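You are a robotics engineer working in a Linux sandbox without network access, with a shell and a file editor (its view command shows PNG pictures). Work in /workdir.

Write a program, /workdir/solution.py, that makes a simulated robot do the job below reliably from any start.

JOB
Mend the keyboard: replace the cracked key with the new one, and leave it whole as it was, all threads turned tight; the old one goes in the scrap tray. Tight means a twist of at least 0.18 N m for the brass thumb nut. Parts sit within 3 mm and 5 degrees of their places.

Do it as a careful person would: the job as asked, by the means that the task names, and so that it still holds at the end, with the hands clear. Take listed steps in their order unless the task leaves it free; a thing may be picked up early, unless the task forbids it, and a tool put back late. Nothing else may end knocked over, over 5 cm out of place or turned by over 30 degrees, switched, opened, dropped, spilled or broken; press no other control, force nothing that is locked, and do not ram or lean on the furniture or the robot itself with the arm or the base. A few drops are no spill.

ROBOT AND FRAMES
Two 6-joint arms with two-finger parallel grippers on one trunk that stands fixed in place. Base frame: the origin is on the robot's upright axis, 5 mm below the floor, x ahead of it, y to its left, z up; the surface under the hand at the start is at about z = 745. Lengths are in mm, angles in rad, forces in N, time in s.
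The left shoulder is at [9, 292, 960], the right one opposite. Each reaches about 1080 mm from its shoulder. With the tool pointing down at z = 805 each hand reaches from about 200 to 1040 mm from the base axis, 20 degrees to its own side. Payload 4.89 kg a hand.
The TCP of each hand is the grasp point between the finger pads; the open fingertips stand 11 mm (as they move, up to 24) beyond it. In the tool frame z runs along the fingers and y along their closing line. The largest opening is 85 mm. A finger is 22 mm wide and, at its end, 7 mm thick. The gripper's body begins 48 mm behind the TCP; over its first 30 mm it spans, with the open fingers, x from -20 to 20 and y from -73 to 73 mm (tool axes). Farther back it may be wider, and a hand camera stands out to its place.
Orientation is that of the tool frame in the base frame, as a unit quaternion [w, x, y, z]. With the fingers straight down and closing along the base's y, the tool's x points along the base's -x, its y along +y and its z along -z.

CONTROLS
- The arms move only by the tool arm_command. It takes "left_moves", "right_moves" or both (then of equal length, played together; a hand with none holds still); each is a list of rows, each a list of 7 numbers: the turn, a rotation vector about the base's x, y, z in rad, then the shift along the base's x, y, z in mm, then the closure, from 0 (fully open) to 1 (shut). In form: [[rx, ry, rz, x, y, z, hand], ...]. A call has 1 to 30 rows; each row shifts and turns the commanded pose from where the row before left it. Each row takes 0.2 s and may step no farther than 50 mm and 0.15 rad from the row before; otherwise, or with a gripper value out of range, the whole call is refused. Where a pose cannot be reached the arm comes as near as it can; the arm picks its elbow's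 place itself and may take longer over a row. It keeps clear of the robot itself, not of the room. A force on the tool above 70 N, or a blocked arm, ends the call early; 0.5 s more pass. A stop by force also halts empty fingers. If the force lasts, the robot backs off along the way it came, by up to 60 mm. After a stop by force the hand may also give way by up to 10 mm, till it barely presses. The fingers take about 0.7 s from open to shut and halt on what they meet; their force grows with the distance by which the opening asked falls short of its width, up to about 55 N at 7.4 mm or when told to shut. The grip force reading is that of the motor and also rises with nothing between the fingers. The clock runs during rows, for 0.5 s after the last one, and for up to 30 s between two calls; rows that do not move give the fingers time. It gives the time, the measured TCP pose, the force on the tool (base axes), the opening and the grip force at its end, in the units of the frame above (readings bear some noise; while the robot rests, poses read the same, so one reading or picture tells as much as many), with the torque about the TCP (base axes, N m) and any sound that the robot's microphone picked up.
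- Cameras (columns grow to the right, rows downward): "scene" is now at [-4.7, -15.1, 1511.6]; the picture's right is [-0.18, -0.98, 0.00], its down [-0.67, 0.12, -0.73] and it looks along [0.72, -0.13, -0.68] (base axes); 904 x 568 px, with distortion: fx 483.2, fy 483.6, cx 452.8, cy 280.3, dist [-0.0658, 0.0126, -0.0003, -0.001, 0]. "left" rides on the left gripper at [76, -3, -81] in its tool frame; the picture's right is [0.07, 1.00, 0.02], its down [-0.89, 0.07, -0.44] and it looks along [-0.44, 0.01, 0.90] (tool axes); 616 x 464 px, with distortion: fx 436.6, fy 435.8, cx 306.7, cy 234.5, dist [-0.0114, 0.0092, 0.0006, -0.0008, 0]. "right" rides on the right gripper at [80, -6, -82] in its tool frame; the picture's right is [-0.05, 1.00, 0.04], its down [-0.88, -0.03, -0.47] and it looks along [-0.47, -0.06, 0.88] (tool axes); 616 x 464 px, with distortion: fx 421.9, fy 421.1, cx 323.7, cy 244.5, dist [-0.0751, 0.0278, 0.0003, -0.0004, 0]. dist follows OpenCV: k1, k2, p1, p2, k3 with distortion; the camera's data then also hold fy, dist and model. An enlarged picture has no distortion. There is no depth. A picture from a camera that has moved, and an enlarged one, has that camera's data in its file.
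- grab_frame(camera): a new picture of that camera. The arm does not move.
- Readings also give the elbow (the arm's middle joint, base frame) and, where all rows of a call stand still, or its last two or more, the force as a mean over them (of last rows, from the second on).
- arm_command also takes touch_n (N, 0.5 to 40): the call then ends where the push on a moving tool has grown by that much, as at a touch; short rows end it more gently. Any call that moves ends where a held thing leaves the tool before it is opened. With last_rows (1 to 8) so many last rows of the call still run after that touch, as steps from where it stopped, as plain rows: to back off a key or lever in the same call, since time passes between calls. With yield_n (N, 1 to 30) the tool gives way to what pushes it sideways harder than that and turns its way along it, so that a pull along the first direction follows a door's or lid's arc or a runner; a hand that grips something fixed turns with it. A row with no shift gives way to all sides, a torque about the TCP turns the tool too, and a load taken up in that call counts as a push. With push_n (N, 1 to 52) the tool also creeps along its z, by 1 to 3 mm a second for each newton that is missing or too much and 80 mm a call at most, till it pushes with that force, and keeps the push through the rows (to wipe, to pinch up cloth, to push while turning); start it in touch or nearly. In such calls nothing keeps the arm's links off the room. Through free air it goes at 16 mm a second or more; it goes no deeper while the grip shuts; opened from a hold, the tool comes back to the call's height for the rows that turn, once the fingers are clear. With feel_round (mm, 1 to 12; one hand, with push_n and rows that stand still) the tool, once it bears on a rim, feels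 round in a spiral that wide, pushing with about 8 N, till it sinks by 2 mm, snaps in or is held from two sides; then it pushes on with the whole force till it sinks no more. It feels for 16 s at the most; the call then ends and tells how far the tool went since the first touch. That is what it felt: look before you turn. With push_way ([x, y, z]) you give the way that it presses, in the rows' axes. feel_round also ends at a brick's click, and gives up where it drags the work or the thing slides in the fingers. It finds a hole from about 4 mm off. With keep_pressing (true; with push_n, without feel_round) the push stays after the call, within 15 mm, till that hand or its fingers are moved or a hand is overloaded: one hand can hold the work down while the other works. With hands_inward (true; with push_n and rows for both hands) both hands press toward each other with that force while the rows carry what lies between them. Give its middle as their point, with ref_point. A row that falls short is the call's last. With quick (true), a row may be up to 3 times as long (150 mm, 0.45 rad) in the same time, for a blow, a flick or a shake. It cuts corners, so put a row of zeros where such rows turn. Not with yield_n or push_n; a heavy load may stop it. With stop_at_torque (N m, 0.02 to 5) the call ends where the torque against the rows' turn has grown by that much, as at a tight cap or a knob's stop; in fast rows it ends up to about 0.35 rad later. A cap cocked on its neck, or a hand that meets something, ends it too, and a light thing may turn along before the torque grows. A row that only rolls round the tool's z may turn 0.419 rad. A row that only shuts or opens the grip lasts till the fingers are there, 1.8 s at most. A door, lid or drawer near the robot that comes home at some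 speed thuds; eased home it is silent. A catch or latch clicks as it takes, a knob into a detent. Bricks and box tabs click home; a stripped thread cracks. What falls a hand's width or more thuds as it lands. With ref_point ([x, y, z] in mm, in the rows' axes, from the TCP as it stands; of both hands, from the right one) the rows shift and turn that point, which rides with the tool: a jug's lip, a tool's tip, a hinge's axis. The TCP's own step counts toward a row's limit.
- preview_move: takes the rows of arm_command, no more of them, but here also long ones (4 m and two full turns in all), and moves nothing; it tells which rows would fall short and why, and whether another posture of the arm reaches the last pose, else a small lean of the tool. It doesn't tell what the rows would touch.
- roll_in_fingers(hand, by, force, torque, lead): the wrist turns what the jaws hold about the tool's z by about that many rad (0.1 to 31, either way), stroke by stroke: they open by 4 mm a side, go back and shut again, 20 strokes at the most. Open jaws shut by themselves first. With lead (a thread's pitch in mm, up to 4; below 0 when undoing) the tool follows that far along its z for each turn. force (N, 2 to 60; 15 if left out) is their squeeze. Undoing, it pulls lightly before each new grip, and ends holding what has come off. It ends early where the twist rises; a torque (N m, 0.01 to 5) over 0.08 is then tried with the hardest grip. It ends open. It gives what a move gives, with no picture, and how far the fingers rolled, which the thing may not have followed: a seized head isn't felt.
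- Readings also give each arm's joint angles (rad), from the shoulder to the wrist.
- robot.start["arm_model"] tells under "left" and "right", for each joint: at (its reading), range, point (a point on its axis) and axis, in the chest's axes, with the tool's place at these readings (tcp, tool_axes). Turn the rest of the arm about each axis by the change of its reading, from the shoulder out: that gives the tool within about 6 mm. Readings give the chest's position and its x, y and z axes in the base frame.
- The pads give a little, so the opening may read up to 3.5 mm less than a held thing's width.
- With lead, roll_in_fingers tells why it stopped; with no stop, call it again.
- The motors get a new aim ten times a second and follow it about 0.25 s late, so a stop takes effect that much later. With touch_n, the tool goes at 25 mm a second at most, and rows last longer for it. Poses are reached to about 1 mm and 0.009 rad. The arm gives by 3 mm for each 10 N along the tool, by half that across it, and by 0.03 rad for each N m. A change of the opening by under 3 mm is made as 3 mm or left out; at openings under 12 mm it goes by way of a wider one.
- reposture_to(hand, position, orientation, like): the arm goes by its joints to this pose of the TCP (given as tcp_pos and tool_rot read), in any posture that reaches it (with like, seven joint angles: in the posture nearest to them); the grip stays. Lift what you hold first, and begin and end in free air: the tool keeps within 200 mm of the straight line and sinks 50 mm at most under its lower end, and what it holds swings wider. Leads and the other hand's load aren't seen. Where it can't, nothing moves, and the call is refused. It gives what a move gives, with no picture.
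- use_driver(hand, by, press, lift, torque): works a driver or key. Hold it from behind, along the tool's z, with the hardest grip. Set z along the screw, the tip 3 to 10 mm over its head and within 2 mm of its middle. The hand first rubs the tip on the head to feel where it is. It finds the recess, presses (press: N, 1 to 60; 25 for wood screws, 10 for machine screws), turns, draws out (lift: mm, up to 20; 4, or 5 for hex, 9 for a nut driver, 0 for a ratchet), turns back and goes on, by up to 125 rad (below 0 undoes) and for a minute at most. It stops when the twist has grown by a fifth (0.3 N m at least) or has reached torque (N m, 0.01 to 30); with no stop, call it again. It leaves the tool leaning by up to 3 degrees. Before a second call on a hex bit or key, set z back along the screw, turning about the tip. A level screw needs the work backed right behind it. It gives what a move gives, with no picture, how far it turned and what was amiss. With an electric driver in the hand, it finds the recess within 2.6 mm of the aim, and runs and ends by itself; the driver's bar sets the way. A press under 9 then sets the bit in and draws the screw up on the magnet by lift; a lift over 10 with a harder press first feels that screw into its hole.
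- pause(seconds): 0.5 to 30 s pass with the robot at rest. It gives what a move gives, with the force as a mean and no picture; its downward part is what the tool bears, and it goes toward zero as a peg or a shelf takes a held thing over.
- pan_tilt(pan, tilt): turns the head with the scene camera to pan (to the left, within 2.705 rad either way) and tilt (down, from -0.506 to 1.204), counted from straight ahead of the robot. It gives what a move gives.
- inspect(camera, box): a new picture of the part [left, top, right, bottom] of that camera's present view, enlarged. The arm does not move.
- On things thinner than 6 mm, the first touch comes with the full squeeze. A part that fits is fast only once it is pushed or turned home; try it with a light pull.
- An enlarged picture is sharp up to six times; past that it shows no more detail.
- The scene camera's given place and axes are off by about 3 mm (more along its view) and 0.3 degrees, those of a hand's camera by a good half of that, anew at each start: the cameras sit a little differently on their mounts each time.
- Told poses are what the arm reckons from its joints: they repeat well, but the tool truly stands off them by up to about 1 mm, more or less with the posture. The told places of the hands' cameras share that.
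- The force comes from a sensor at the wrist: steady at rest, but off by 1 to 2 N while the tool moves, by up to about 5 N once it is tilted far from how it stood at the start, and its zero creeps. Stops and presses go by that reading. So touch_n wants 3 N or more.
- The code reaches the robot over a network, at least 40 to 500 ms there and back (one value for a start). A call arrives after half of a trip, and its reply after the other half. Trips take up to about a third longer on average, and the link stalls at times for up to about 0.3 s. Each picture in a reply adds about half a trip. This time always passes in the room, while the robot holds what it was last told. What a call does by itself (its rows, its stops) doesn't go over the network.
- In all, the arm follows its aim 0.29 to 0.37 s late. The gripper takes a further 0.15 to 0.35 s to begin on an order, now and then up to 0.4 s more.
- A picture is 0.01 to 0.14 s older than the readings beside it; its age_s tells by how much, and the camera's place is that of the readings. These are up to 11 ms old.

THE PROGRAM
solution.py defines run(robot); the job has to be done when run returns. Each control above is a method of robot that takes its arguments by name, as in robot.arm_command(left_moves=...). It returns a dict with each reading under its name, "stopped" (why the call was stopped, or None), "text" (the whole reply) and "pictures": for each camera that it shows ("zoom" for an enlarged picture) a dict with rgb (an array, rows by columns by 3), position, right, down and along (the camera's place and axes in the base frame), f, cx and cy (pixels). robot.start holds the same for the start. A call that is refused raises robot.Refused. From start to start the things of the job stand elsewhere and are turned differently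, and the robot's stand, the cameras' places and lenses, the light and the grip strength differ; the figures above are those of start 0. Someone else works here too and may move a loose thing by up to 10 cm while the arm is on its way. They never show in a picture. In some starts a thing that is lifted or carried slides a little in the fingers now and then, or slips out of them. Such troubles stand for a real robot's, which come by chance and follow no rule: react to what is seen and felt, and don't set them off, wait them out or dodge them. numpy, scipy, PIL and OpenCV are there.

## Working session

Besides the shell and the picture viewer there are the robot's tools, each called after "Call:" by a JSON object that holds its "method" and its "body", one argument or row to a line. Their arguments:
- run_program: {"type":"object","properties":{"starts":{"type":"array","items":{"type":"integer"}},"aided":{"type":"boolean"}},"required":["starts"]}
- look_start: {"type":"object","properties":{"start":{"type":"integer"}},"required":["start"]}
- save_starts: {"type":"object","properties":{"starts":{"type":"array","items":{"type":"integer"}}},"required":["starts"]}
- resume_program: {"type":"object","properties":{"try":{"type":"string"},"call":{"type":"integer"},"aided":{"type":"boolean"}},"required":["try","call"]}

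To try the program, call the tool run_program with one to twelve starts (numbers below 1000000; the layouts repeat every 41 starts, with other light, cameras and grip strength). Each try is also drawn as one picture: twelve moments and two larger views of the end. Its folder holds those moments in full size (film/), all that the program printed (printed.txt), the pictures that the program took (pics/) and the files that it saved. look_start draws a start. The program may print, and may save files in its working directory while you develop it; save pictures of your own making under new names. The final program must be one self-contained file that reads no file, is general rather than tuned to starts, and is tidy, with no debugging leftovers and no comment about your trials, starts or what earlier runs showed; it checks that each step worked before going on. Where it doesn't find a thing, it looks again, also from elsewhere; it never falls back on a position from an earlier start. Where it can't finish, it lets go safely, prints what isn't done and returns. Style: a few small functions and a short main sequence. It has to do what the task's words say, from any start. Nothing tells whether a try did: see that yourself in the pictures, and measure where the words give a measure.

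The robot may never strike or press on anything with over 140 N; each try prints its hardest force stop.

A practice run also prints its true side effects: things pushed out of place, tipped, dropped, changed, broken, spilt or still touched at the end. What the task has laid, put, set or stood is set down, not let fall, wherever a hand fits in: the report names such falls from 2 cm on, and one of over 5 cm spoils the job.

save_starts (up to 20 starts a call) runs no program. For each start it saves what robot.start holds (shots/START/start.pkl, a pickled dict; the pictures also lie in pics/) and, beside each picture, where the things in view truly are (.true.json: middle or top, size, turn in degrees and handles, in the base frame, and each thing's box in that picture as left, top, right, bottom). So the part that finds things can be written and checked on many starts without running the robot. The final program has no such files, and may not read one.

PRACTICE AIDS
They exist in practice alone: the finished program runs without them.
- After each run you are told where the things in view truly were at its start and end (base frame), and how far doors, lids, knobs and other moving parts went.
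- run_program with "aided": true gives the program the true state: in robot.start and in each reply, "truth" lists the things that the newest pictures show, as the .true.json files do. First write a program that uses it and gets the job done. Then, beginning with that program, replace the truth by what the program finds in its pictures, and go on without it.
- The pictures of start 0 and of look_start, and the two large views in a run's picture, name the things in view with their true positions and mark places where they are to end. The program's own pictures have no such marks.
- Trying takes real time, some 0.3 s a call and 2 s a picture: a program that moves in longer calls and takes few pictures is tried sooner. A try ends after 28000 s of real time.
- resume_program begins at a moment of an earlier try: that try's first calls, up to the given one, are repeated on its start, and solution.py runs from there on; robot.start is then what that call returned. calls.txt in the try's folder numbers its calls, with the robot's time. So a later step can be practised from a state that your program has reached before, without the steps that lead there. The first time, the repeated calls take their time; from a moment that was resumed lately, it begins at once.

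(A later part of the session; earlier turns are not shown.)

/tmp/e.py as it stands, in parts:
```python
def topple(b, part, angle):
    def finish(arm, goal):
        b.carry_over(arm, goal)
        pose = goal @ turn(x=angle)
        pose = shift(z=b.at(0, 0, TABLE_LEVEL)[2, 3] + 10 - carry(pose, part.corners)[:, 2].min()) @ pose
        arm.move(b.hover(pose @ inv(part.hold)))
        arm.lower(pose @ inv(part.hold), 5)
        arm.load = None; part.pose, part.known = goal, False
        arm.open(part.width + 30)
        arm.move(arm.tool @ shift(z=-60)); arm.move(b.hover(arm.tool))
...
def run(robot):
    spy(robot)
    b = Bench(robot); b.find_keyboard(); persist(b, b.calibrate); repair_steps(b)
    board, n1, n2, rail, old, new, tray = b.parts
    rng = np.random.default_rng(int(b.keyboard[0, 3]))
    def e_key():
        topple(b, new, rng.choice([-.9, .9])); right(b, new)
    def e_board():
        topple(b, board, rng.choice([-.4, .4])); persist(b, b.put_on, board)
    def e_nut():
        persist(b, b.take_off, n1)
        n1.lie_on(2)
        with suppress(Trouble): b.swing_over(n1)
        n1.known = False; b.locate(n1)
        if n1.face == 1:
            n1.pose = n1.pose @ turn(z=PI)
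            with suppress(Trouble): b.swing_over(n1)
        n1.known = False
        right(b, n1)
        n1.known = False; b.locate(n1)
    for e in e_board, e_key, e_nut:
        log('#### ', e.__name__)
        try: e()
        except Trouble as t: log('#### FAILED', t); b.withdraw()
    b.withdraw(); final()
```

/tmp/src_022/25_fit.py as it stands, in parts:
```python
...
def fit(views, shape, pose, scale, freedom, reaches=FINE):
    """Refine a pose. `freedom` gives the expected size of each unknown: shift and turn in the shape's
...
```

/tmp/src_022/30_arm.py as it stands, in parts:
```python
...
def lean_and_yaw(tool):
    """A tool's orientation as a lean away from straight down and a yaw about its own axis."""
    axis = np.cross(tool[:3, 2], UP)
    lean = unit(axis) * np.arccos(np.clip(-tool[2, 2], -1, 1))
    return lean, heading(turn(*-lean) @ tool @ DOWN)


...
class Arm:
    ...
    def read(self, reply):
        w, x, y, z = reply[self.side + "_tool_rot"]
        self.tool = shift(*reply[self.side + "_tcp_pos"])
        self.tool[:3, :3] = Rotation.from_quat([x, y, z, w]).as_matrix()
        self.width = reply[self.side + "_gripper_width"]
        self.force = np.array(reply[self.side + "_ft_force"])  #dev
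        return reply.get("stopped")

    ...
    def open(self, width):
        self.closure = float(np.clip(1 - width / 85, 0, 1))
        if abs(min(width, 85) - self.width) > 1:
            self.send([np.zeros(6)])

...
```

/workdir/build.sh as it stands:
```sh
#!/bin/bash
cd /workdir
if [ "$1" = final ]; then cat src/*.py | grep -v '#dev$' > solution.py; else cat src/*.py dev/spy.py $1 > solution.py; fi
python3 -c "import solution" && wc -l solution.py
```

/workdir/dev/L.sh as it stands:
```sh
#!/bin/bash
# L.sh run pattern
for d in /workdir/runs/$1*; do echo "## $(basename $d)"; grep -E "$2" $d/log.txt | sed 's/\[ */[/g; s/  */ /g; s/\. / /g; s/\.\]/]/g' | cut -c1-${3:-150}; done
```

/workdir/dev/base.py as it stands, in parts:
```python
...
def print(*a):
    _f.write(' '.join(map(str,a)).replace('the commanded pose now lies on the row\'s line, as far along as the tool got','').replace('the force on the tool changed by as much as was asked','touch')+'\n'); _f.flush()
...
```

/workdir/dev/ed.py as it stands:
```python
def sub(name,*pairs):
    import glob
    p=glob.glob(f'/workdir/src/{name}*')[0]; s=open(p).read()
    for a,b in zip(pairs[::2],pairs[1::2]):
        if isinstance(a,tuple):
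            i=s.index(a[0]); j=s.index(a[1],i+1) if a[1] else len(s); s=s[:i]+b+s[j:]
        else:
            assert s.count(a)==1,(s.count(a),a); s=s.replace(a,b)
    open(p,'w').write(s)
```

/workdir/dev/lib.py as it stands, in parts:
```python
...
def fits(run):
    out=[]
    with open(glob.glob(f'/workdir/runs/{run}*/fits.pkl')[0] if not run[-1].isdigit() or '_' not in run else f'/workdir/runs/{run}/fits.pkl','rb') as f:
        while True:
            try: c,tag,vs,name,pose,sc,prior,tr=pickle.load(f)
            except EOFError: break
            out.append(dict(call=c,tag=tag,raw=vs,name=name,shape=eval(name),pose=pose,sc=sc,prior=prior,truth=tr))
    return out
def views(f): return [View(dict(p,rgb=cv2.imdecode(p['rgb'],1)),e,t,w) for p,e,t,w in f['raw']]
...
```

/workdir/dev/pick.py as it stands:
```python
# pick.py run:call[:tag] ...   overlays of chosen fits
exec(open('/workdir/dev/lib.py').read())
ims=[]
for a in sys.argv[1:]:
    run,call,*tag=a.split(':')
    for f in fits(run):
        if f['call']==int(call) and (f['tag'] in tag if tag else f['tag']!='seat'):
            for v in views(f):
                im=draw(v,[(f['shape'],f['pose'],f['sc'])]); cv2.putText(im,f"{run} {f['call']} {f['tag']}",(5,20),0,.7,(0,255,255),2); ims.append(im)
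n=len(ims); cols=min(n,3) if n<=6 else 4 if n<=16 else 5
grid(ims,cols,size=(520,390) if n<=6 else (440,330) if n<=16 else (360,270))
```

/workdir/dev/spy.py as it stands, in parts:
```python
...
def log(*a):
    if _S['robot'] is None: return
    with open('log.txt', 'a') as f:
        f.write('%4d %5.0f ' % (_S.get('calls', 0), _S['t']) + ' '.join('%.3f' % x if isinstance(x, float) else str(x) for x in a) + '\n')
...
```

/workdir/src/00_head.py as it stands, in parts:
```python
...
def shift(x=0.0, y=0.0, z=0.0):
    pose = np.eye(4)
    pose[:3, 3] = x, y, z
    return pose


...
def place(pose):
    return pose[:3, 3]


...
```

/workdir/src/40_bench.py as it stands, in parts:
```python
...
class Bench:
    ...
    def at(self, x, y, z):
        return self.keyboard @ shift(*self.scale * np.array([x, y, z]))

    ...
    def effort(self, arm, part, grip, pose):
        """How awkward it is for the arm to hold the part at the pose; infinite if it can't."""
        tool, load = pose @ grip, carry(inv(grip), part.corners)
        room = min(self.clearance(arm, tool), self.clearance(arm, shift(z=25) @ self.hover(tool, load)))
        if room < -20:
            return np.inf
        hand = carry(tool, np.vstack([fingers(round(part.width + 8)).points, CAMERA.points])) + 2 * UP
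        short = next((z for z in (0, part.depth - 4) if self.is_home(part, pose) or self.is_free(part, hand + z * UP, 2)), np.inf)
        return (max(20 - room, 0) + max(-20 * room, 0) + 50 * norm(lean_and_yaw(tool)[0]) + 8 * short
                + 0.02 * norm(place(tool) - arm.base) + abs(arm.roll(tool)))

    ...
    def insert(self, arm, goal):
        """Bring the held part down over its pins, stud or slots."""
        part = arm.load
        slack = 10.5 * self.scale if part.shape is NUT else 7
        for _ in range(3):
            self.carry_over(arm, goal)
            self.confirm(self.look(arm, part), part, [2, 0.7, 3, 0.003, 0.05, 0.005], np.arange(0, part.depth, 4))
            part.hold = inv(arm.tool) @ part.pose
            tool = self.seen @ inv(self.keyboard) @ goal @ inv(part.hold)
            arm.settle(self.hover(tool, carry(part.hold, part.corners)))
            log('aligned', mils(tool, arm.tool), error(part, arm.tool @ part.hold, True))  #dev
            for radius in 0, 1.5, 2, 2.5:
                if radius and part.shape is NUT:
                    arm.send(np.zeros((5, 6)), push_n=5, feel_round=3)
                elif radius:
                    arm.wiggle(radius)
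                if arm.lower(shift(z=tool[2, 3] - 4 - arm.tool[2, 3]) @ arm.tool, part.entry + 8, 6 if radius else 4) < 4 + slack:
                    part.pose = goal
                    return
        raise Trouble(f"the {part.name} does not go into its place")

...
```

Call:
{"method": "run_program", "body": {
  "starts": [12,3],
  "aided": true
}}

```text
start 12: the program ran to its end; ended at 681 s after 190 calls; force stops 0; side effects: none; picture: runs/023_start12/film.png
truly, at the start (base frame, mm): c piano key middle [488.0, 198.0, 776.0], turned -76.0 degrees; c sharp piano key middle [514.0, 196.0, 776.0], turned -76.0 degrees; new key middle [532.0, -88.0, 759.0], turned 97.0 degrees; d sharp piano key middle [521.0, 170.0, 776.0], turned -76.0 degrees; e piano key middle [499.0, 156.0, 776.0], turned -76.0 degrees; f piano key middle [505.0, 134.0, 776.0], turned -76.0 degrees; f sharp piano key middle [530.0, 133.0, 776.0], turned -76.0 degrees; g piano key middle [510.0, 113.0, 776.0], turned -76.0 degrees; g sharp piano key middle [537.0, 108.0, 776.0], turned -76.0 degrees; a piano key middle [516.0, 91.0, 776.0], turned -76.0 degrees; a sharp piano key middle [543.0, 84.0, 776.0], turned -76.0 degrees; b piano key middle [521.0, 70.0, 776.0], turned -76.0 degrees; key stop rail middle [574.0, 152.0, 790.0], turned -76.0 degrees; name board middle [488.0, 130.0, 805.0], turned -76.0 degrees; brass thumb nut middle [550.0, 243.0, 802.0], turned -76.0 degrees; brass thumb nut middle [597.0, 61.0, 802.0], turned -76.0 degrees
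truly, at the end (base frame, mm): c piano key middle [488.0, 198.0, 776.0], turned -76.0 degrees; c sharp piano key middle [514.0, 196.0, 776.0], turned -76.0 degrees; new key middle [553.0, -25.0, 743.0], turned 120.0 degrees; d sharp piano key middle [521.0, 170.0, 776.0], turned -76.0 degrees; e piano key middle [499.0, 156.0, 776.0], turned -76.0 degrees; f piano key middle [505.0, 134.0, 776.0], turned -76.0 degrees; f sharp piano key middle [530.0, 133.0, 776.0], turned -76.0 degrees; g piano key middle [510.0, 113.0, 776.0], turned -76.0 degrees; g sharp piano key middle [537.0, 108.0, 776.0], turned -76.0 degrees; a piano key middle [516.0, 91.0, 776.0], turned -76.0 degrees; a sharp piano key middle [543.0, 84.0, 776.0], turned -76.0 degrees; b piano key middle [521.0, 70.0, 776.0], turned -76.0 degrees; key stop rail middle [574.0, 152.0, 790.0], turned -76.0 degrees; name board middle [488.0, 131.0, 805.0], turned -76.0 degrees; brass thumb nut middle [329.0, 302.0, 740.0], turned 166.0 degrees; brass thumb nut middle [597.0, 61.0, 802.0], turned -76.0 degrees

start 3: the program ran to its end; ended at 804 s after 199 calls; force stops 0; side effects: none; picture: runs/023_start3/film.png
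truly, at the start (base frame, mm): c piano key middle [795.0, -196.0, 790.0], turned 97.0 degrees; c sharp piano key middle [767.0, -189.0, 790.0], turned 97.0 degrees; new key middle [720.0, 69.0, 766.0], turned 109.0 degrees; d sharp piano key middle [763.0, -159.0, 790.0], turned 97.0 degrees; e piano key middle [790.0, -145.0, 790.0], turned 97.0 degrees; f piano key middle [787.0, -120.0, 790.0], turned 97.0 degrees; f sharp piano key middle [758.0, -114.0, 790.0], turned 97.0 degrees; g piano key middle [784.0, -95.0, 790.0], turned 97.0 degrees; g sharp piano key middle [755.0, -86.0, 790.0], turned 97.0 degrees; a piano key middle [781.0, -70.0, 790.0], turned 97.0 degrees; a sharp piano key middle [751.0, -57.0, 790.0], turned 97.0 degrees; b piano key middle [778.0, -45.0, 790.0], turned 97.0 degrees; key stop rail middle [705.0, -129.0, 806.0], turned 97.0 degrees; name board middle [806.0, -118.0, 824.0], turned 97.0 degrees; brass thumb nut middle [718.0, -237.0, 820.0], turned 97.0 degrees; brass thumb nut middle [693.0, -22.0, 820.0], turned 97.0 degrees
truly, at the end (base frame, mm): c piano key middle [795.0, -196.0, 790.0], turned 97.0 degrees; c sharp piano key middle [767.0, -189.0, 790.0], turned 97.0 degrees; new key middle [778.0, -739.0, 757.0], turned 5.0 degrees; d sharp piano key middle [763.0, -159.0, 790.0], turned 97.0 degrees; e piano key middle [790.0, -145.0, 790.0], turned 97.0 degrees; f piano key middle [787.0, -120.0, 790.0], turned 97.0 degrees; f sharp piano key middle [758.0, -114.0, 790.0], turned 97.0 degrees; g piano key middle [784.0, -95.0, 790.0], turned 97.0 degrees; g sharp piano key middle [755.0, -86.0, 790.0], turned 97.0 degrees; a piano key middle [781.0, -70.0, 790.0], turned 97.0 degrees; a sharp piano key middle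 [751.0, -57.0, 790.0], turned 97.0 degrees; b piano key middle [778.0, -45.0, 790.0], turned 97.0 degrees; key stop rail middle [705.0, -129.0, 806.0], turned 97.0 degrees; name board middle [807.0, -120.0, 824.0], turned 97.0 degrees; brass thumb nut middle [860.0, -342.0, 749.0], turned 6.0 degrees; brass thumb nut middle [693.0, -22.0, 820.0], turned 97.0 degrees
```

```bash
cd /workdir; dev/L.sh 023 'TROUBLE|spotted|SOUND|####|== bring|confirm|lower|STOP|END' 170
```

```text
## 023_start12
 35 94 #### e_board
 35 94 == bring name board left lean [-0 -0 0] to [-326.2 -59.3 -13.9]
 39 103 confirm name board 0.550 moved [0 0 -5.7 0.2 0.1 -1.1] ERR [-0.2 -0.4 -0.7] tilt 0
 43 113 lower 0.100 [-0.5 0.1 0 ] 15.600
 48 130 lower -0.400 [-0.5 -0.8 -1.5] 7.700
 58 150 spotted name board 3 face 2 [-325.4 -56.9 -50.3] -0.012 0.26 0.16 0.50 ERR [0.7 -0.4 -1.2] tilt 90
 58 150 == bring name board left lean [-0.6 -0.4 0 ] to [107.7 -133.6 232.5]
 62 161 confirm name board 0.560 moved [-0 -0 18.9 -0.1 0.3 1.1] ERR [0.6 -0.1 -0.1] tilt 90
 64 170 lower 1.100 [-0.4 0.2 -0.1] 51.300
 77 219 lower 9.800 [-0.4 0 0.6] 7.700
 81 223 confirm name board 0.760 moved [-7.1 0.3 -5 -0.9 -0.2 -0.5] ERR [-0.2 -0.2 -0.1] tilt 0
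 81 223 == bring name board left lean [-0 -0 0] to [0 -88 36.7]
 86 236 confirm name board 0.640 moved [0 0 2.2 -0.4 -0.6 -0.2] ERR [-0.7 -0.8 -0.4] tilt 0
 87 240 lower 0.900 [-0.5 0.3 0.3] 15.600
 92 252 confirm name board 0.580 moved [-1.4 14.2 -0.2 -0.4 2.5 -24 ] ERR [-0.7 2.1 -24.5] tilt 1
 96 264 lower 1.400 [-1.2 0.4 1.1] 7.700
 100 268 confirm name board 0.710 moved [37.5 5.7 1.3 0.4 0.9 -2.9] ERR [-0 1.1 -2.6] tilt 0
 100 268 #### e_key
 103 273 spotted new key 1 face 0 [222.3 -103.5 -24.4] -1.691 0.49 0.35 0.33 ERR [-4.7 0.3 -7.7] tilt 0
 103 273 spotted new key 1 face 0 [-209.7 126.4 -24.9] -2.984 0.25 0.23 0.21 ERR [382.3 -290.3 -8.2] tilt 0
 110 293 spotted new key 3 face 0 [220.5 -107.6 -16 ] -1.691 0.68 0.39 0.39 ERR [-0.6 -1 0.8] tilt 0
 110 293 == bring new key left lean [0 0 -0] to [-517.6 -59.3 -28.1]
 115 308 confirm new key 0.540 moved [-0 -0 -0.3 -0.1 0.1 -0.1] ERR [-0.6 -0.8 0.7] tilt 0
 116 315 lower 0.500 [-0.2 0.3 0.7] 20.000
 119 325 STOP stopped in row 11 (left hand): the held thing left the tool; the commanded pose is now the measured one
 119 325 #### FAILED the new key slipped out of the fingers
 120 329 #### e_nut
 120 329 == bring thumb nut left lean [0 -0 0] to [-169.5 -112 -43.1]
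 124 335 confirm thumb nut 0.680 moved [0 0 0 -0.1 0.8 0 ] ERR [-0.2 0.1 0.1] tilt 0
 126 342 lower 0.800 [-0.2 -0.2 0.2] 30.800
 134 553 lower 9.000 [-1 0.1 -0.4] 22.900
 138 558 confirm thumb nut 0.550 moved [9.9 -1.7 -0.1 -0 -1.9 -1.4] ERR [-1.1 -0.5 -1.2] tilt 0
 138 558 == bring thumb nut left lean [-1.5 -0.4 0 ] to [-174.6 -138.4 -45.2]
 142 562 confirm thumb nut 0.450 moved [0 -0 -0 0.2 0.1 0.3] ERR [-0.9 -0.4 1.9] tilt 0
 146 575 lower -0.400 [0 0.5 0.8] 31.200
 150 590 lower 63.500 [4.3 2.5 0 ] 22.400
 158 611 spotted thumb nut 3 face 0 [-206.2 -198.3 -42.2] -0.003 0.63 0.35 0.50 ERR [-0.5 0.8 1 ] tilt 0
 160 625 lower 81.600 [4.2 2.8 2.6] 85.100
 160 625 !! TROUBLE something is in the way of the thumb nut
 162 629 lower 81.900 [4.4 2.3 1.6] 85.100
 162 629 !! TROUBLE something is in the way of the thumb nut
 164 633 lower 82.100 [4.8 2.4 1.6] 85.100
 164 633 !! TROUBLE something is in the way of the thumb nut
 166 636 lower 81.800 [3.8 3.1 2.2] 85.100
 166 636 !! TROUBLE something is in the way of the thumb nut
 168 640 lower 82.000 [4.7 2.9 3.7] 85.100
 168 640 !! TROUBLE something is in the way of the thumb nut
 170 644 lower 82.100 [4.1 2.8 2.6] 85.100
 170 644 !! TROUBLE something is in the way of the thumb nut
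 172 648 lower 81.900 [4 3.2 3 ] 85.100
 172 648 !! TROUBLE something is in the way of the thumb nut
 174 651 lower 81.800 [3.5 2.5 0.2] 85.100
 174 651 !! TROUBLE something is in the way of the thumb nut
 176 655 lower 82.200 [4.2 2 2.1] 85.100
 176 655 !! TROUBLE something is in the way of the thumb nut
 178 658 lower 81.900 [3.4 4 2.6] 85.100
 178 658 !! TROUBLE something is in the way of the thumb nut
 180 662 lower 81.800 [3.7 2.5 0.8] 85.100
 180 662 !! TROUBLE something is in the way of the thumb nut
 182 666 lower 82.000 [4.8 3.3 1.3] 85.100
 182 666 !! TROUBLE something is in the way of the thumb nut
 182 666 #### FAILED something is in the way of the thumb nut
 184 670 lower 82.100 [3.6 2.9 0.4] 85.100
 185 671 lower 400.000 [3.6 3 1.9] 85.100
 189 676 confirm thumb nut 0.310 moved [1.4 4.3 0.1 0 -2.4 1 ] ERR [7.9 58.1 87.4] tilt 0
 190 681 END cpu 36.320
## 023_start3
 35 97 #### e_board
 35 97 == bring name board right lean [-0 -0 0] to [-376.4 -7.6 -16.1]
 39 107 confirm name board 0.560 moved [0 0 2.9 0.2 1 -0.6] ERR [0 -0.4 -0.5] tilt 0
 41 114 lower 0.500 [0.9 -0.6 1.1] 16.400
 46 132 lower 0.300 [0.1 -0.2 0.6] 8.400
 56 152 spotted name board 3 face 2 [-374.1 11.1 -58.9] -0.000 0.22 0.17 0.35 ERR [2.5 -0.2 -3 ] tilt 90
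 59 158 spotted name board 1 face 1 [147.4 -158.4 -53.5] 1.573 0.37 0.42 0.29 ERR [-170.8 -523.7 2.3] tilt 90
 59 158 spotted name board 1 face 2 [-376.1 13 -52.5] -0.003 0.35 0.37 0.63 ERR [0.5 1.9 3.3] tilt 90
 65 175 spotted name board 3 face 2 [-373.8 11 -56.9] 0.002 0.23 0.10 0.57 ERR [2.6 -0.3 -1 ] tilt 90
 65 175 == bring name board right lean [0.6 0.4 -0 ] to [136.4 200.8 268.2]
 69 185 confirm name board 0.450 moved [-0 0 -1.4 0.2 -0.4 0.1] ERR [2.8 -0.6 -0.9] tilt 90
 72 196 lower 0.200 [0.4 -0.2 0.3] 56.700
 85 249 lower 9.300 [-0.2 0.6 2.2] 8.400
 89 253 confirm name board 0.580 moved [-33 2.9 -0.9 -1.9 -0.1 -0.7] ERR [1.1 -0.1 -0.6] tilt 0
 89 253 == bring name board right lean [0 0 -0] to [0 -101.6 42.4]
 94 266 confirm name board 0.550 moved [0 -0 -1.2 -0.4 -0.7 0.1] ERR [0.7 -0.8 -0.5] tilt 0
 97 274 lower -0.000 [0.4 0 0.9] 16.800
 102 283 confirm name board 0.530 moved [0.6 -3.5 1.7 -0.1 -0 0.7] ERR [-0.3 -0.4 0.3] tilt 0
 104 289 lower 24.600 [-0.5 -0.3 0 ] 8.400
 107 300 lower 3.400 [-0.2 0.3 1.2] 8.400
 111 304 confirm name board 0.590 moved [-43.8 5.7 -3.8 -0.2 0.1 -0.4] ERR [-0.4 -1.3 -0.3] tilt 0
 111 304 #### e_key
 114 310 spotted new key 1 face 0 [196 -42.1 -28.2] 1.782 0.44 0.28 0.34 ERR [-16.7 1 -4.3] tilt 5
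 114 310 spotted new key 1 face 2 [-133.2 117.9 -42.5] -2.996 0.11 0.17 0.21 ERR [292.5 -206.5 -9.2] tilt 5
 121 331 spotted new key 3 face 0 [192.1 -26.2 -25.6] 1.790 0.61 0.31 0.27 ERR [-1.1 0.1 -1.1] tilt 5
 121 331 == bring new key right lean [-0 -0 0] to [-597.2 22.8 -32.4]
 126 347 confirm new key 0.580 moved [0 0 2.8 0 -0.4 2.5] ERR [-1 -0.3 1.4] tilt 5
 129 357 lower -0.300 [0.5 -0.2 0.5] 22.100
 135 385 lower 0.400 [1.9 0.4 -0.5] 14.100
 145 406 spotted new key 3 face 0 [-604.8 -2.5 -32.5] -0.025 0.60 0.29 0.29 ERR [-1.9 -0.3 0.5] tilt 0
 145 406 #### e_nut
 145 406 == bring thumb nut right lean [0 -0 0] to [-195.5 -7.6 -49.7]
 149 417 confirm thumb nut 0.740 moved [0 0 -0 0.3 0.8 0.5] ERR [0.2 0.1 0.8] tilt 0
 152 425 lower 0.400 [0.3 -0.2 1 ] 34.400
 161 696 lower 13.500 [0.5 -0.7 1.2] 26.000
 165 701 confirm thumb nut 0.760 moved [1 2.9 -0 0.6 0.6 0.5] ERR [0.5 -0.6 0.4] tilt 0
 165 701 == bring thumb nut right lean [0 -0 0] to [-228.1 -129.3 -53 ]
 168 712 confirm thumb nut 0.460 moved [0 0 -0 0.2 0.2 0.8] ERR [0.7 -0.4 4.5] tilt 0
 171 723 lower -0.200 [0.4 -0.8 0.4] 34.900
 175 740 lower 14.600 [0.3 -0.3 1.3] 26.000
 179 746 confirm thumb nut 0.450 moved [3.1 0.6 -0.1 -0 0.7 0.3] ERR [-0.8 0.3 0.2] tilt 0
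 186 763 spotted thumb nut 3 face 0 [-229 -129.1 -49.5] 1.567 0.75 0.41 0.61 ERR [-0.6 0.7 0.1] tilt 0
 192 780 spotted thumb nut 3 face 0 [-228.9 -129.2 -49.3] 1.565 0.78 0.43 0.61 ERR [-0.5 0.5 0.3] tilt 0
 198 798 spotted thumb nut 3 face 0 [-228.8 -128.9 -49.1] 1.568 0.72 0.40 0.59 ERR [-0.7 0.5 0.5] tilt 0
 199 804 END cpu 47.968
```

```bash
cd /workdir && python3 dev/pick.py 023_start12:92:conf 023_start3:102:conf; python3 - <<'EOF'
exec(open('/workdir/dev/lib.py').read())
import os
for r in sorted(os.listdir('/workdir/runs')):
    if r[:3] not in('019','022','023'): continue
    L=open(f'/workdir/runs/{r}/log.txt').read().split('\n')
    calls={int(L[i-1].split()[0]) for i,l in enumerate(L) if ' aligned ' in l and 'confirm' in L[i-1]}
    for f in fits(r):
        if f['tag']=='conf' and f['call'] in calls and f['name']=='BOARD':
            vs=views(f); o=[]
            for sag in np.arange(0,26*f['sc'],4):
                p,_,q=fit(vs,f['shape'],shift(z=-sag)@f['prior'],f['sc'],[2,0.7,3,0.003,0.05,0.005])
                d=place(inv(f['prior'])@p); o.append('%.0f/%.1f:%.2f'%(d[2],d[1],q))
            print(r,f['call'],' '.join(o))
EOF
grep -h -B1 aligned runs/019*/log.txt runs/022*/log.txt | grep confirm | sed 's/[][]/ /g' | awk '{ if ($13<-2 || $13>2 || $11>2|| $11<-2 || $9>30 || $9<-30) print }' | sed 's/  */ /g'
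```

```text
019_start0 231 2/0.1:0.59 -4/-0.2:0.43 -5/-0.3:0.39 -11/-1.2:0.26 -16/-1.7:0.33 -23/-2.4:0.35 -24/-2.4:0.35
019_start1 262 -0/-0.7:0.55 -6/-0.4:0.30 -6/-0.4:0.34 -8/-0.5:0.36 -18/-0.1:0.34 -21/0.0:0.38 -23/-0.0:0.39
019_start16 279 -2/-0.2:0.63 -2/-0.2:0.63 -8/-0.0:0.50 -9/-0.0:0.44 -17/0.4:0.30 -18/0.4:0.29 -25/0.7:0.30
019_start2 506 3/0.2:0.52 -1/-0.2:0.47 -6/-0.8:0.46 -7/-0.8:0.46 -18/-0.6:0.37 -19/-0.6:0.40 -19/-0.6:0.40
019_start3 233 -2/0.1:0.60 -2/0.1:0.60 -10/-0.8:0.44 -10/-0.8:0.44 -19/-1.0:0.37 -20/-1.0:0.38 -23/-1.2:0.36 -28/-1.5:0.39
019_start4 279 -0/-0.4:0.55 -0/-0.4:0.55 -6/-0.1:0.41 -10/0.0:0.38 -14/0.3:0.24 -17/0.5:0.32 -24/-0.8:0.35
019_start7 257 0/0.1:0.63 0/0.1:0.63 -6/0.1:0.34 -14/-0.4:0.43 -15/-0.4:0.42 -22/-0.8:0.44 -22/-0.8:0.44
019_start9 281 -1/-0.5:0.51 -1/-0.6:0.51 -7/0.0:0.51 -7/-0.0:0.50 -17/0.2:0.32 -19/0.3:0.31 -25/0.7:0.34 -26/0.7:0.28
022_start10 255 5/0.2:0.61 -3/-0.5:0.38 -5/-0.6:0.38 -13/-1.0:0.38 -16/-1.1:0.45 -16/-1.2:0.41 -16/-0.9:0.43
022_start11 223 4/0.3:0.64 -5/-0.0:0.34 -7/-0.0:0.38 -12/0.1:0.32 -18/-0.2:0.39 -18/-0.2:0.39 -19/-0.2:0.39
022_start13 229 3/0.8:0.60 -1/0.7:0.46 -10/1.5:0.43 -14/1.7:0.44 -16/1.8:0.45 -23/1.1:0.35 -23/1.1:0.35
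022_start2 232 3/0.1:0.53 2/0.1:0.55 -6/-0.8:0.51 -7/-0.9:0.47 -17/-0.6:0.34 -20/-0.6:0.36 -20/-0.5:0.38
022_start5 242 2/0.5:0.54 1/0.6:0.55 -8/0.0:0.41 -10/-0.3:0.37 -16/-0.7:0.34 -21/-0.9:0.37 -21/-0.9:0.37
022_start6 231 1/-0.2:0.53 1/-0.2:0.55 -7/0.5:0.45 -10/0.6:0.37 -16/0.5:0.37 -23/0.4:0.35 -24/0.4:0.42
022_start8 225 2/0.3:0.74 2/0.4:0.83 -6/0.1:0.32 -13/-0.2:0.32 -16/-0.2:0.44 -20/-0.2:0.44 -22/-0.3:0.41
023_start12 92 1/0.3:0.52 1/0.3:0.52 -10/0.7:0.48 -10/0.8:0.47 -16/1.7:0.48 -24/2.5:0.59 -25/2.4:0.55
023_start3 102 1/-0.0:0.52 1/-0.0:0.53 -6/0.3:0.44 -6/0.3:0.43 -16/0.6:0.34 -19/0.3:0.32 -24/0.4:0.31 -25/0.4:0.29
 198 844 confirm stop rail 0.710 moved -0.5 18.3 7.7 3.2 -0.6 0.7 ERR 0.7 -1.5 -0.5 tilt 1
 262 1281 confirm name board 0.530 moved -0.3 -4.3 5.7 3. -0.3 -0. ERR 0.4 -0.6 -0.3 tilt 1
 506 2010 confirm name board 0.530 moved -0.3 5.5 1.3 1. 0.1 2.6 ERR 0.3 0.8 0.3 tilt 1
 192 797 confirm stop rail 0.690 moved 0.3 -7.2 -0.5 -1.4 -0.2 2.1 ERR -0.8 0.1 -0.2 tilt 1
 160 681 confirm new key 0.680 moved -0.9 9.7 1.6 -3.1 0.1 1.1 ERR -74.4 230.6 81.1 tilt 4
 197 758 confirm stop rail 0.780 moved -1. -1.6 0.7 2.9 0.4 -0.1 ERR 2.9 -0.4 36.3 tilt 0
 234 965 confirm thumb nut 0.790 moved 0.2 67.8 -0.1 -0.7 0.4 1. ERR -2.7 0.5 -2.7 tilt 0
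 182 958 confirm new key 0.630 moved 0.5 7.9 -0.4 -1.2 0.2 -2.8 ERR -1.1 0. -1.3 tilt 0
 203 1002 confirm stop rail 0.740 moved 0.3 -9.6 4.6 -1.6 -0.1 -2.6 ERR 0.3 0.2 0.5 tilt 0
 281 1527 confirm name board 0.520 moved -0.6 11.3 0.8 -3.5 -0.6 -1.1 ERR -0.6 0.1 -0.5 tilt 1
 191 864 confirm stop rail 0.810 moved -0.7 -2.9 -0.1 1.7 0. 2.8 ERR -0.3 0.2 -0.5 tilt 0
 211 913 confirm thumb nut 0.740 moved 0. 47. -0. -0.7 -0.3 -1.9 ERR -1.7 -0.4 -2.3 tilt 1
 233 1119 confirm thumb nut 0.640 moved 0. -28. -0. -0.3 0.3 2.9 ERR -0.5 0.1 -0. tilt 1
 255 1324 confirm name board 0.610 moved 1.6 7.1 -3. 3.5 0.2 5.6 ERR -0. 0.6 0.9 tilt 0
 164 772 confirm stop rail 0.830 moved -1.2 -9.1 -2.7 2.7 -0.1 3.2 ERR -0.3 -0. 1. tilt 0
 223 1231 confirm name board 0.640 moved 0.9 11.3 -1.1 1.7 0.3 3.6 ERR -0.1 0.2 0.8 tilt 0
 186 740 confirm thumb nut 0.630 moved 0.1 -2.9 -0. -0.4 -0.4 5.5 ERR -0.4 -0.2 1.7 tilt 0
 229 1084 confirm name board 0.600 moved 5. 11.8 3.9 1.2 0.8 2.8 ERR 0.4 1.5 1.6 tilt 1
 154 774 confirm new key 0.650 moved 0.1 11. -3.5 1.2 -0.7 -2.2 ERR -0. 0.5 0.2 tilt 1
 210 1062 confirm thumb nut 0.670 moved 0.4 36.5 0.2 -0.2 -0.5 1.2 ERR -1.4 0.8 0.7 tilt 0
 232 1281 confirm name board 0.520 moved 0. 0.7 1.4 1.2 0.2 2.6 ERR 0.6 0.3 0.2 tilt 0
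 165 716 confirm new key 0.530 moved 0.3 -13.7 -9.1 -0.4 -0.2 -5.2 ERR -0.1 -0.3 1.6 tilt 6
 202 802 confirm thumb nut 0.780 moved 0. -7.5 -0. -0.1 -0.3 3.5 ERR -0.5 -0.3 1.7 tilt 1
 149 780 confirm new key 0.650 moved -0.3 -2.4 -1.4 1.5 -0.1 2.8 ERR 0. 0.1 1.7 tilt 1
```

View /tmp/a.png

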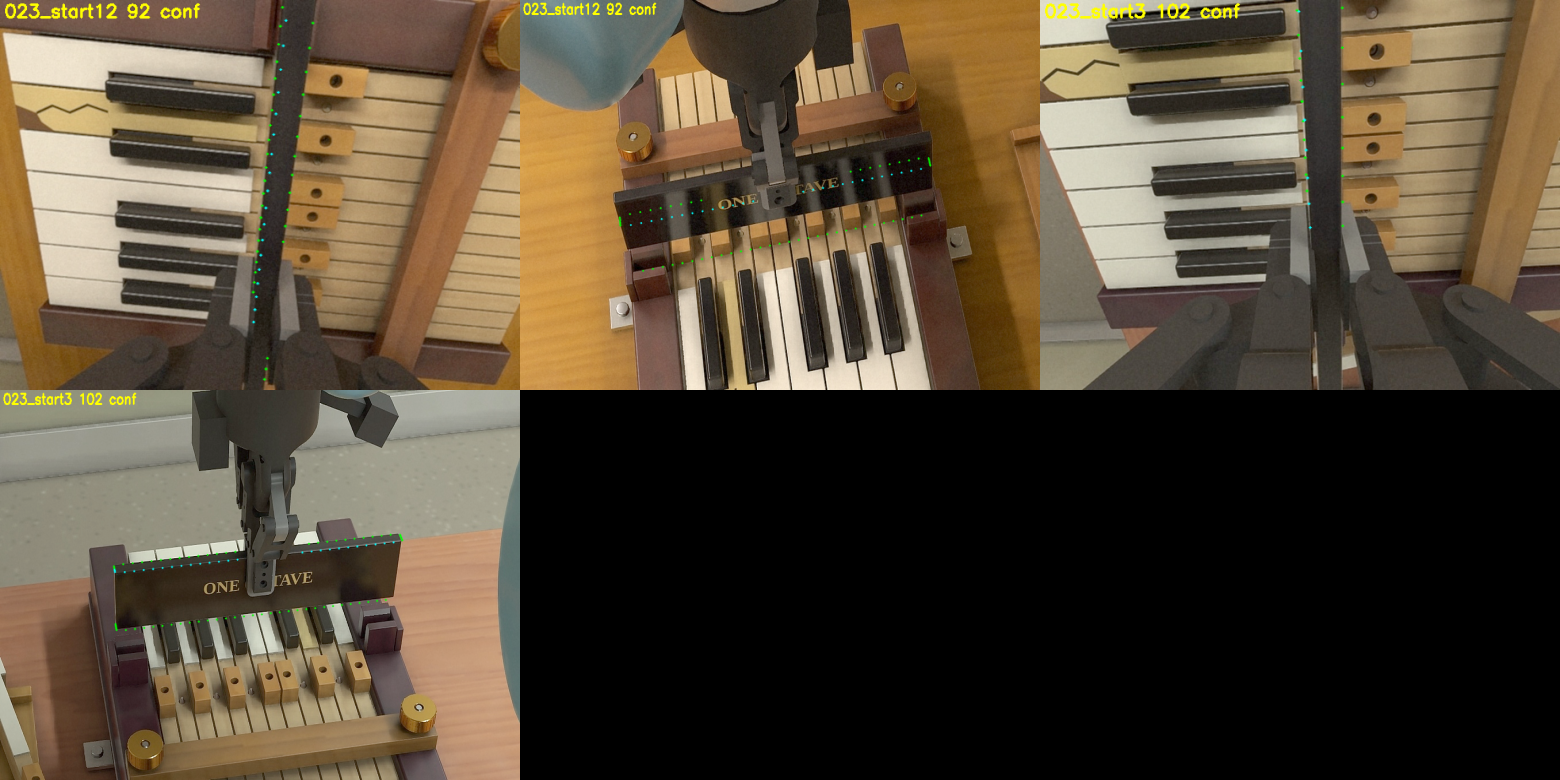

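```bash
cd /workdir && cat > /tmp/p.py <<'EOF'
exec(open('/workdir/dev/ed.py').read())
sub('40', 'np.arange(0, part.depth, 4))', '(0, 4))',
'''        if room < -20:
''', '''        lean = norm(lean_and_yaw(tool)[0])
        if room < -20 or lean > 1:
''',
'''        return (max(20 - room, 0) + max(-20 * room, 0) + 50 * norm(lean_and_yaw(tool)[0]) + 8 * short
''', '''        return (max(20 - room, 0) + max(-20 * room, 0) + 50 * lean + 8 * short
''')
s=open('/tmp/e.py').read()
s=s.replace("rng.choice([-.9, .9])","rng.choice([-1.15, 1.15])").replace("+ 10 - carry","+ 32 - carry")
s=s.replace("    for e in e_board, e_key, e_nut:","""    n1.screwed = n1.tight = n1.known = False; n1.pose = b.at(-220, -150, -45)
    for e in e_nut, e_key:""")
open('/tmp/e.py','w').write(s)
EOF
python3 /tmp/p.py && ./build.sh /tmp/e.py
```

```text
1164 solution.py
```

Call:
{"method": "resume_program", "body": {
  "try": "023_start3",
  "call": 199,
  "aided": true
}}

```text
start 3: the program ran to its end; ended at 1264 s after 154 calls; force stops 0; side effects: none; picture: runs/024_start3/film.png
truly, at the start (base frame, mm): c piano key middle [795.0, -196.0, 790.0], turned 97.0 degrees; c sharp piano key middle [767.0, -189.0, 790.0], turned 97.0 degrees; new key middle [720.0, 69.0, 766.0], turned 109.0 degrees; d sharp piano key middle [763.0, -159.0, 790.0], turned 97.0 degrees; e piano key middle [790.0, -145.0, 790.0], turned 97.0 degrees; f piano key middle [787.0, -120.0, 790.0], turned 97.0 degrees; f sharp piano key middle [758.0, -114.0, 790.0], turned 97.0 degrees; g piano key middle [784.0, -95.0, 790.0], turned 97.0 degrees; g sharp piano key middle [755.0, -86.0, 790.0], turned 97.0 degrees; a piano key middle [781.0, -70.0, 790.0], turned 97.0 degrees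; a sharp piano key middle [751.0, -57.0, 790.0], turned 97.0 degrees; b piano key middle [778.0, -45.0, 790.0], turned 97.0 degrees; key stop rail middle [705.0, -129.0, 806.0], turned 97.0 degrees; name board middle [806.0, -118.0, 824.0], turned 97.0 degrees; brass thumb nut middle [718.0, -237.0, 820.0], turned 97.0 degrees; brass thumb nut middle [693.0, -22.0, 820.0], turned 97.0 degrees
truly, at the end (base frame, mm): c piano key middle [795.0, -196.0, 790.0], turned 97.0 degrees; c sharp piano key middle [767.0, -189.0, 790.0], turned 97.0 degrees; new key middle [778.0, -739.0, 757.0], turned 5.0 degrees; d sharp piano key middle [763.0, -159.0, 790.0], turned 97.0 degrees; e piano key middle [790.0, -145.0, 790.0], turned 97.0 degrees; f piano key middle [787.0, -120.0, 790.0], turned 97.0 degrees; f sharp piano key middle [758.0, -114.0, 790.0], turned 97.0 degrees; g piano key middle [784.0, -95.0, 790.0], turned 97.0 degrees; g sharp piano key middle [755.0, -86.0, 790.0], turned 97.0 degrees; a piano key middle [781.0, -70.0, 790.0], turned 97.0 degrees; a sharp piano key middle [751.0, -57.0, 790.0], turned 97.0 degrees; b piano key middle [778.0, -45.0, 790.0], turned 97.0 degrees; key stop rail middle [705.0, -129.0, 806.0], turned 97.0 degrees; name board middle [807.0, -120.0, 824.0], turned 97.0 degrees; brass thumb nut middle [741.0, -357.0, 749.0], turned -174.0 degrees; brass thumb nut middle [693.0, -22.0, 820.0], turned 97.0 degrees
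```

```bash
cd /workdir; dev/L.sh 024 'TROUBLE|spotted|SOUND|####|== bring|confirm|lower|STOP|END' 170
```

```text
## 024_start3
 35 897 #### e_nut
 41 914 spotted thumb nut 3 face 0 [-228.8 -128.9 -49.9] -0.004 0.79 0.38 0.65 ERR [-0.5 -0.7 -0.3] tilt 0
 41 914 == bring thumb nut right lean [-0 -0 0] to [-228 -7.6 -53 ]
 45 924 confirm thumb nut 0.480 moved [0 -0 0 -0.5 -0.6 -0.2] ERR [-1 -1.3 2.8] tilt 0
 46 932 lower 0.300 [0.5 -0.3 0.3] 33.600
 50 953 lower 13.200 [0.5 -0.4 1.3] 26.900
 54 958 confirm thumb nut 0.490 moved [-0.1 -1.9 -0.2 1.5 1.1 1 ] ERR [-0.3 0.3 0.9] tilt 0
 61 974 spotted thumb nut 3 face 0 [-229.8 -8.9 -49.3] 3.141 0.78 0.39 0.64 ERR [0.3 0.5 0.2] tilt 0
 67 992 spotted thumb nut 3 face 0 [-229.7 -8.8 -49.5] 3.140 0.76 0.33 0.60 ERR [0.2 0.1 0.1] tilt 0
 73 1010 spotted thumb nut 3 face 0 [-229.7 -8.8 -49.4] 3.140 0.77 0.43 0.61 ERR [0.2 0.6 0.1] tilt 0
 73 1010 #### e_key
 76 1015 spotted new key 1 face 0 [138.4 -64.4 -26.4] 0.044 0.28 0.23 0.25 ERR [737.9 -95.3 6.4] tilt 0
 76 1015 spotted new key 1 face 1 [-463.1 -7.6 -42.8] -0.016 0.23 0.30 0.21 ERR [139.9 3.1 -0.6] tilt 0
 82 1034 spotted new key 3 face 1 [-463.7 -8.2 -43.3] -0.026 0.18 0.28 0.27 ERR [139.2 2.5 -0.7] tilt 0
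 89 1055 spotted new key 3 face 2 [183.1 -116.2 -38.1] -1.573 0.00 0.00 0.16 ERR [101.8 783 101.8] tilt 0
 95 1074 spotted new key 3 face 1 [298.6 -23.2 -41.4] 1.601 0.15 0.17 0.15 ERR [-59.3 -859.2 277.1] tilt 0
 101 1094 spotted new key 3 face 1 [301.1 -79 -39 ] -1.539 0.15 0.24 0.16 ERR [96.1 916.2 53.8] tilt 0
 107 1114 spotted new key 3 face 0 [391.6 -59.8 -27.8] 1.469 0.17 0.12 0.12 ERR [33.5 -1004.7 34.7] tilt 0
 113 1134 spotted new key 3 face 2 [402 -139 -50.5] -1.593 0.18 0.21 0.23 ERR [103.8 988.5 209.7] tilt 0
 120 1155 spotted nothing new key
 127 1175 spotted nothing new key
 134 1196 spotted new key 3 face 1 [-113.6 106.3 -49.5] 1.567 0.20 0.22 0.20 ERR [99.4 -446.3 -217.7] tilt 0
 140 1216 spotted new key 3 face 1 [-135.4 -95.8 -48.6] -1.606 0.08 0.24 0.22 ERR [66.4 487.1 15 ] tilt 0
 147 1237 spotted new key 3 face 2 [-462.5 -3.3 -45.1] -0.022 0.18 0.27 0.30 ERR [140.2 -3.1 0.7] tilt 0
 153 1257 spotted new key 3 face 2 [-498.3 -160.6 -38.5] 0.030 0.00 0.09 0.09 ERR [99.9 -169 -0.8] tilt 0
 153 1257 #### FAILED the new key was not found
 154 1264 END cpu 67.027
```

```bash
cd /workdir && python3 dev/pick.py 024_start3:45:conf 024_start3:54:conf; sed -n '243,254p' runs/024_start3/calls.txt | cut -c1-200; head -5 runs/024_start3/calls.txt; grep -E '^ +(4[5-9]|5[0-4]) ' runs/024_start3/log.txt; cat dev/R.sh
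```

```text
243 924.7 s inspect
244 925.2 s inspect
245 932.5 s arm_command
246 934.8 s arm_command
247 940.2 s arm_command
248 946.4 s arm_command
249 952.9 s arm_command
250 954.9 s arm_command
251 958.2 s arm_command
252 958.5 s inspect
253 959.0 s inspect
254 962.7 s arm_command
1 0.2 s grab_frame
2 0.6 s grab_frame
3 2.8 s arm_command
4 5.9 s arm_command
5 7.9 s arm_command
  45   924 look [ 0.   0.  -0.5  0.9  1.4  0.3] [-0.3  0.8 -0. ]
  45   924 confirm thumb nut 0.480 moved [ 0.  -0.   0.  -0.5 -0.6 -0.2] ERR [-1.  -1.3  2.8] tilt 0
  46   932 lower 0.300 [ 0.5 -0.3  0.3] 33.600
  47   935 grip thumb nut 26.900 26.054
  49   946 travel right [ 740.  -355.3  866.1] lift 0 miss [ 3.1 -3.2  7.1  0.9  1.2  1. ] None
  50   953 lower 13.200 [ 0.5 -0.4  1.3] 26.900
  54   958 look [ 0.   0.   0.4  0.8 -0.   0.1] [-0.5  0.2  0. ]
  54   958 confirm thumb nut 0.490 moved [-0.1 -1.9 -0.2  1.5  1.1  1. ] ERR [-0.3  0.3  0.9] tilt 0
#!/bin/bash
# R.sh run from to [pattern]
awk -v a=$2 -v b=$3 '$1>=a && $1<=b' /workdir/runs/$1/log.txt | grep -E "${4:-.}" | sed 's/\[ */[/g; s/  */ /g; s/\. / /g; s/\.\]/]/g' | cut -c1-${5:-140}; echo
```

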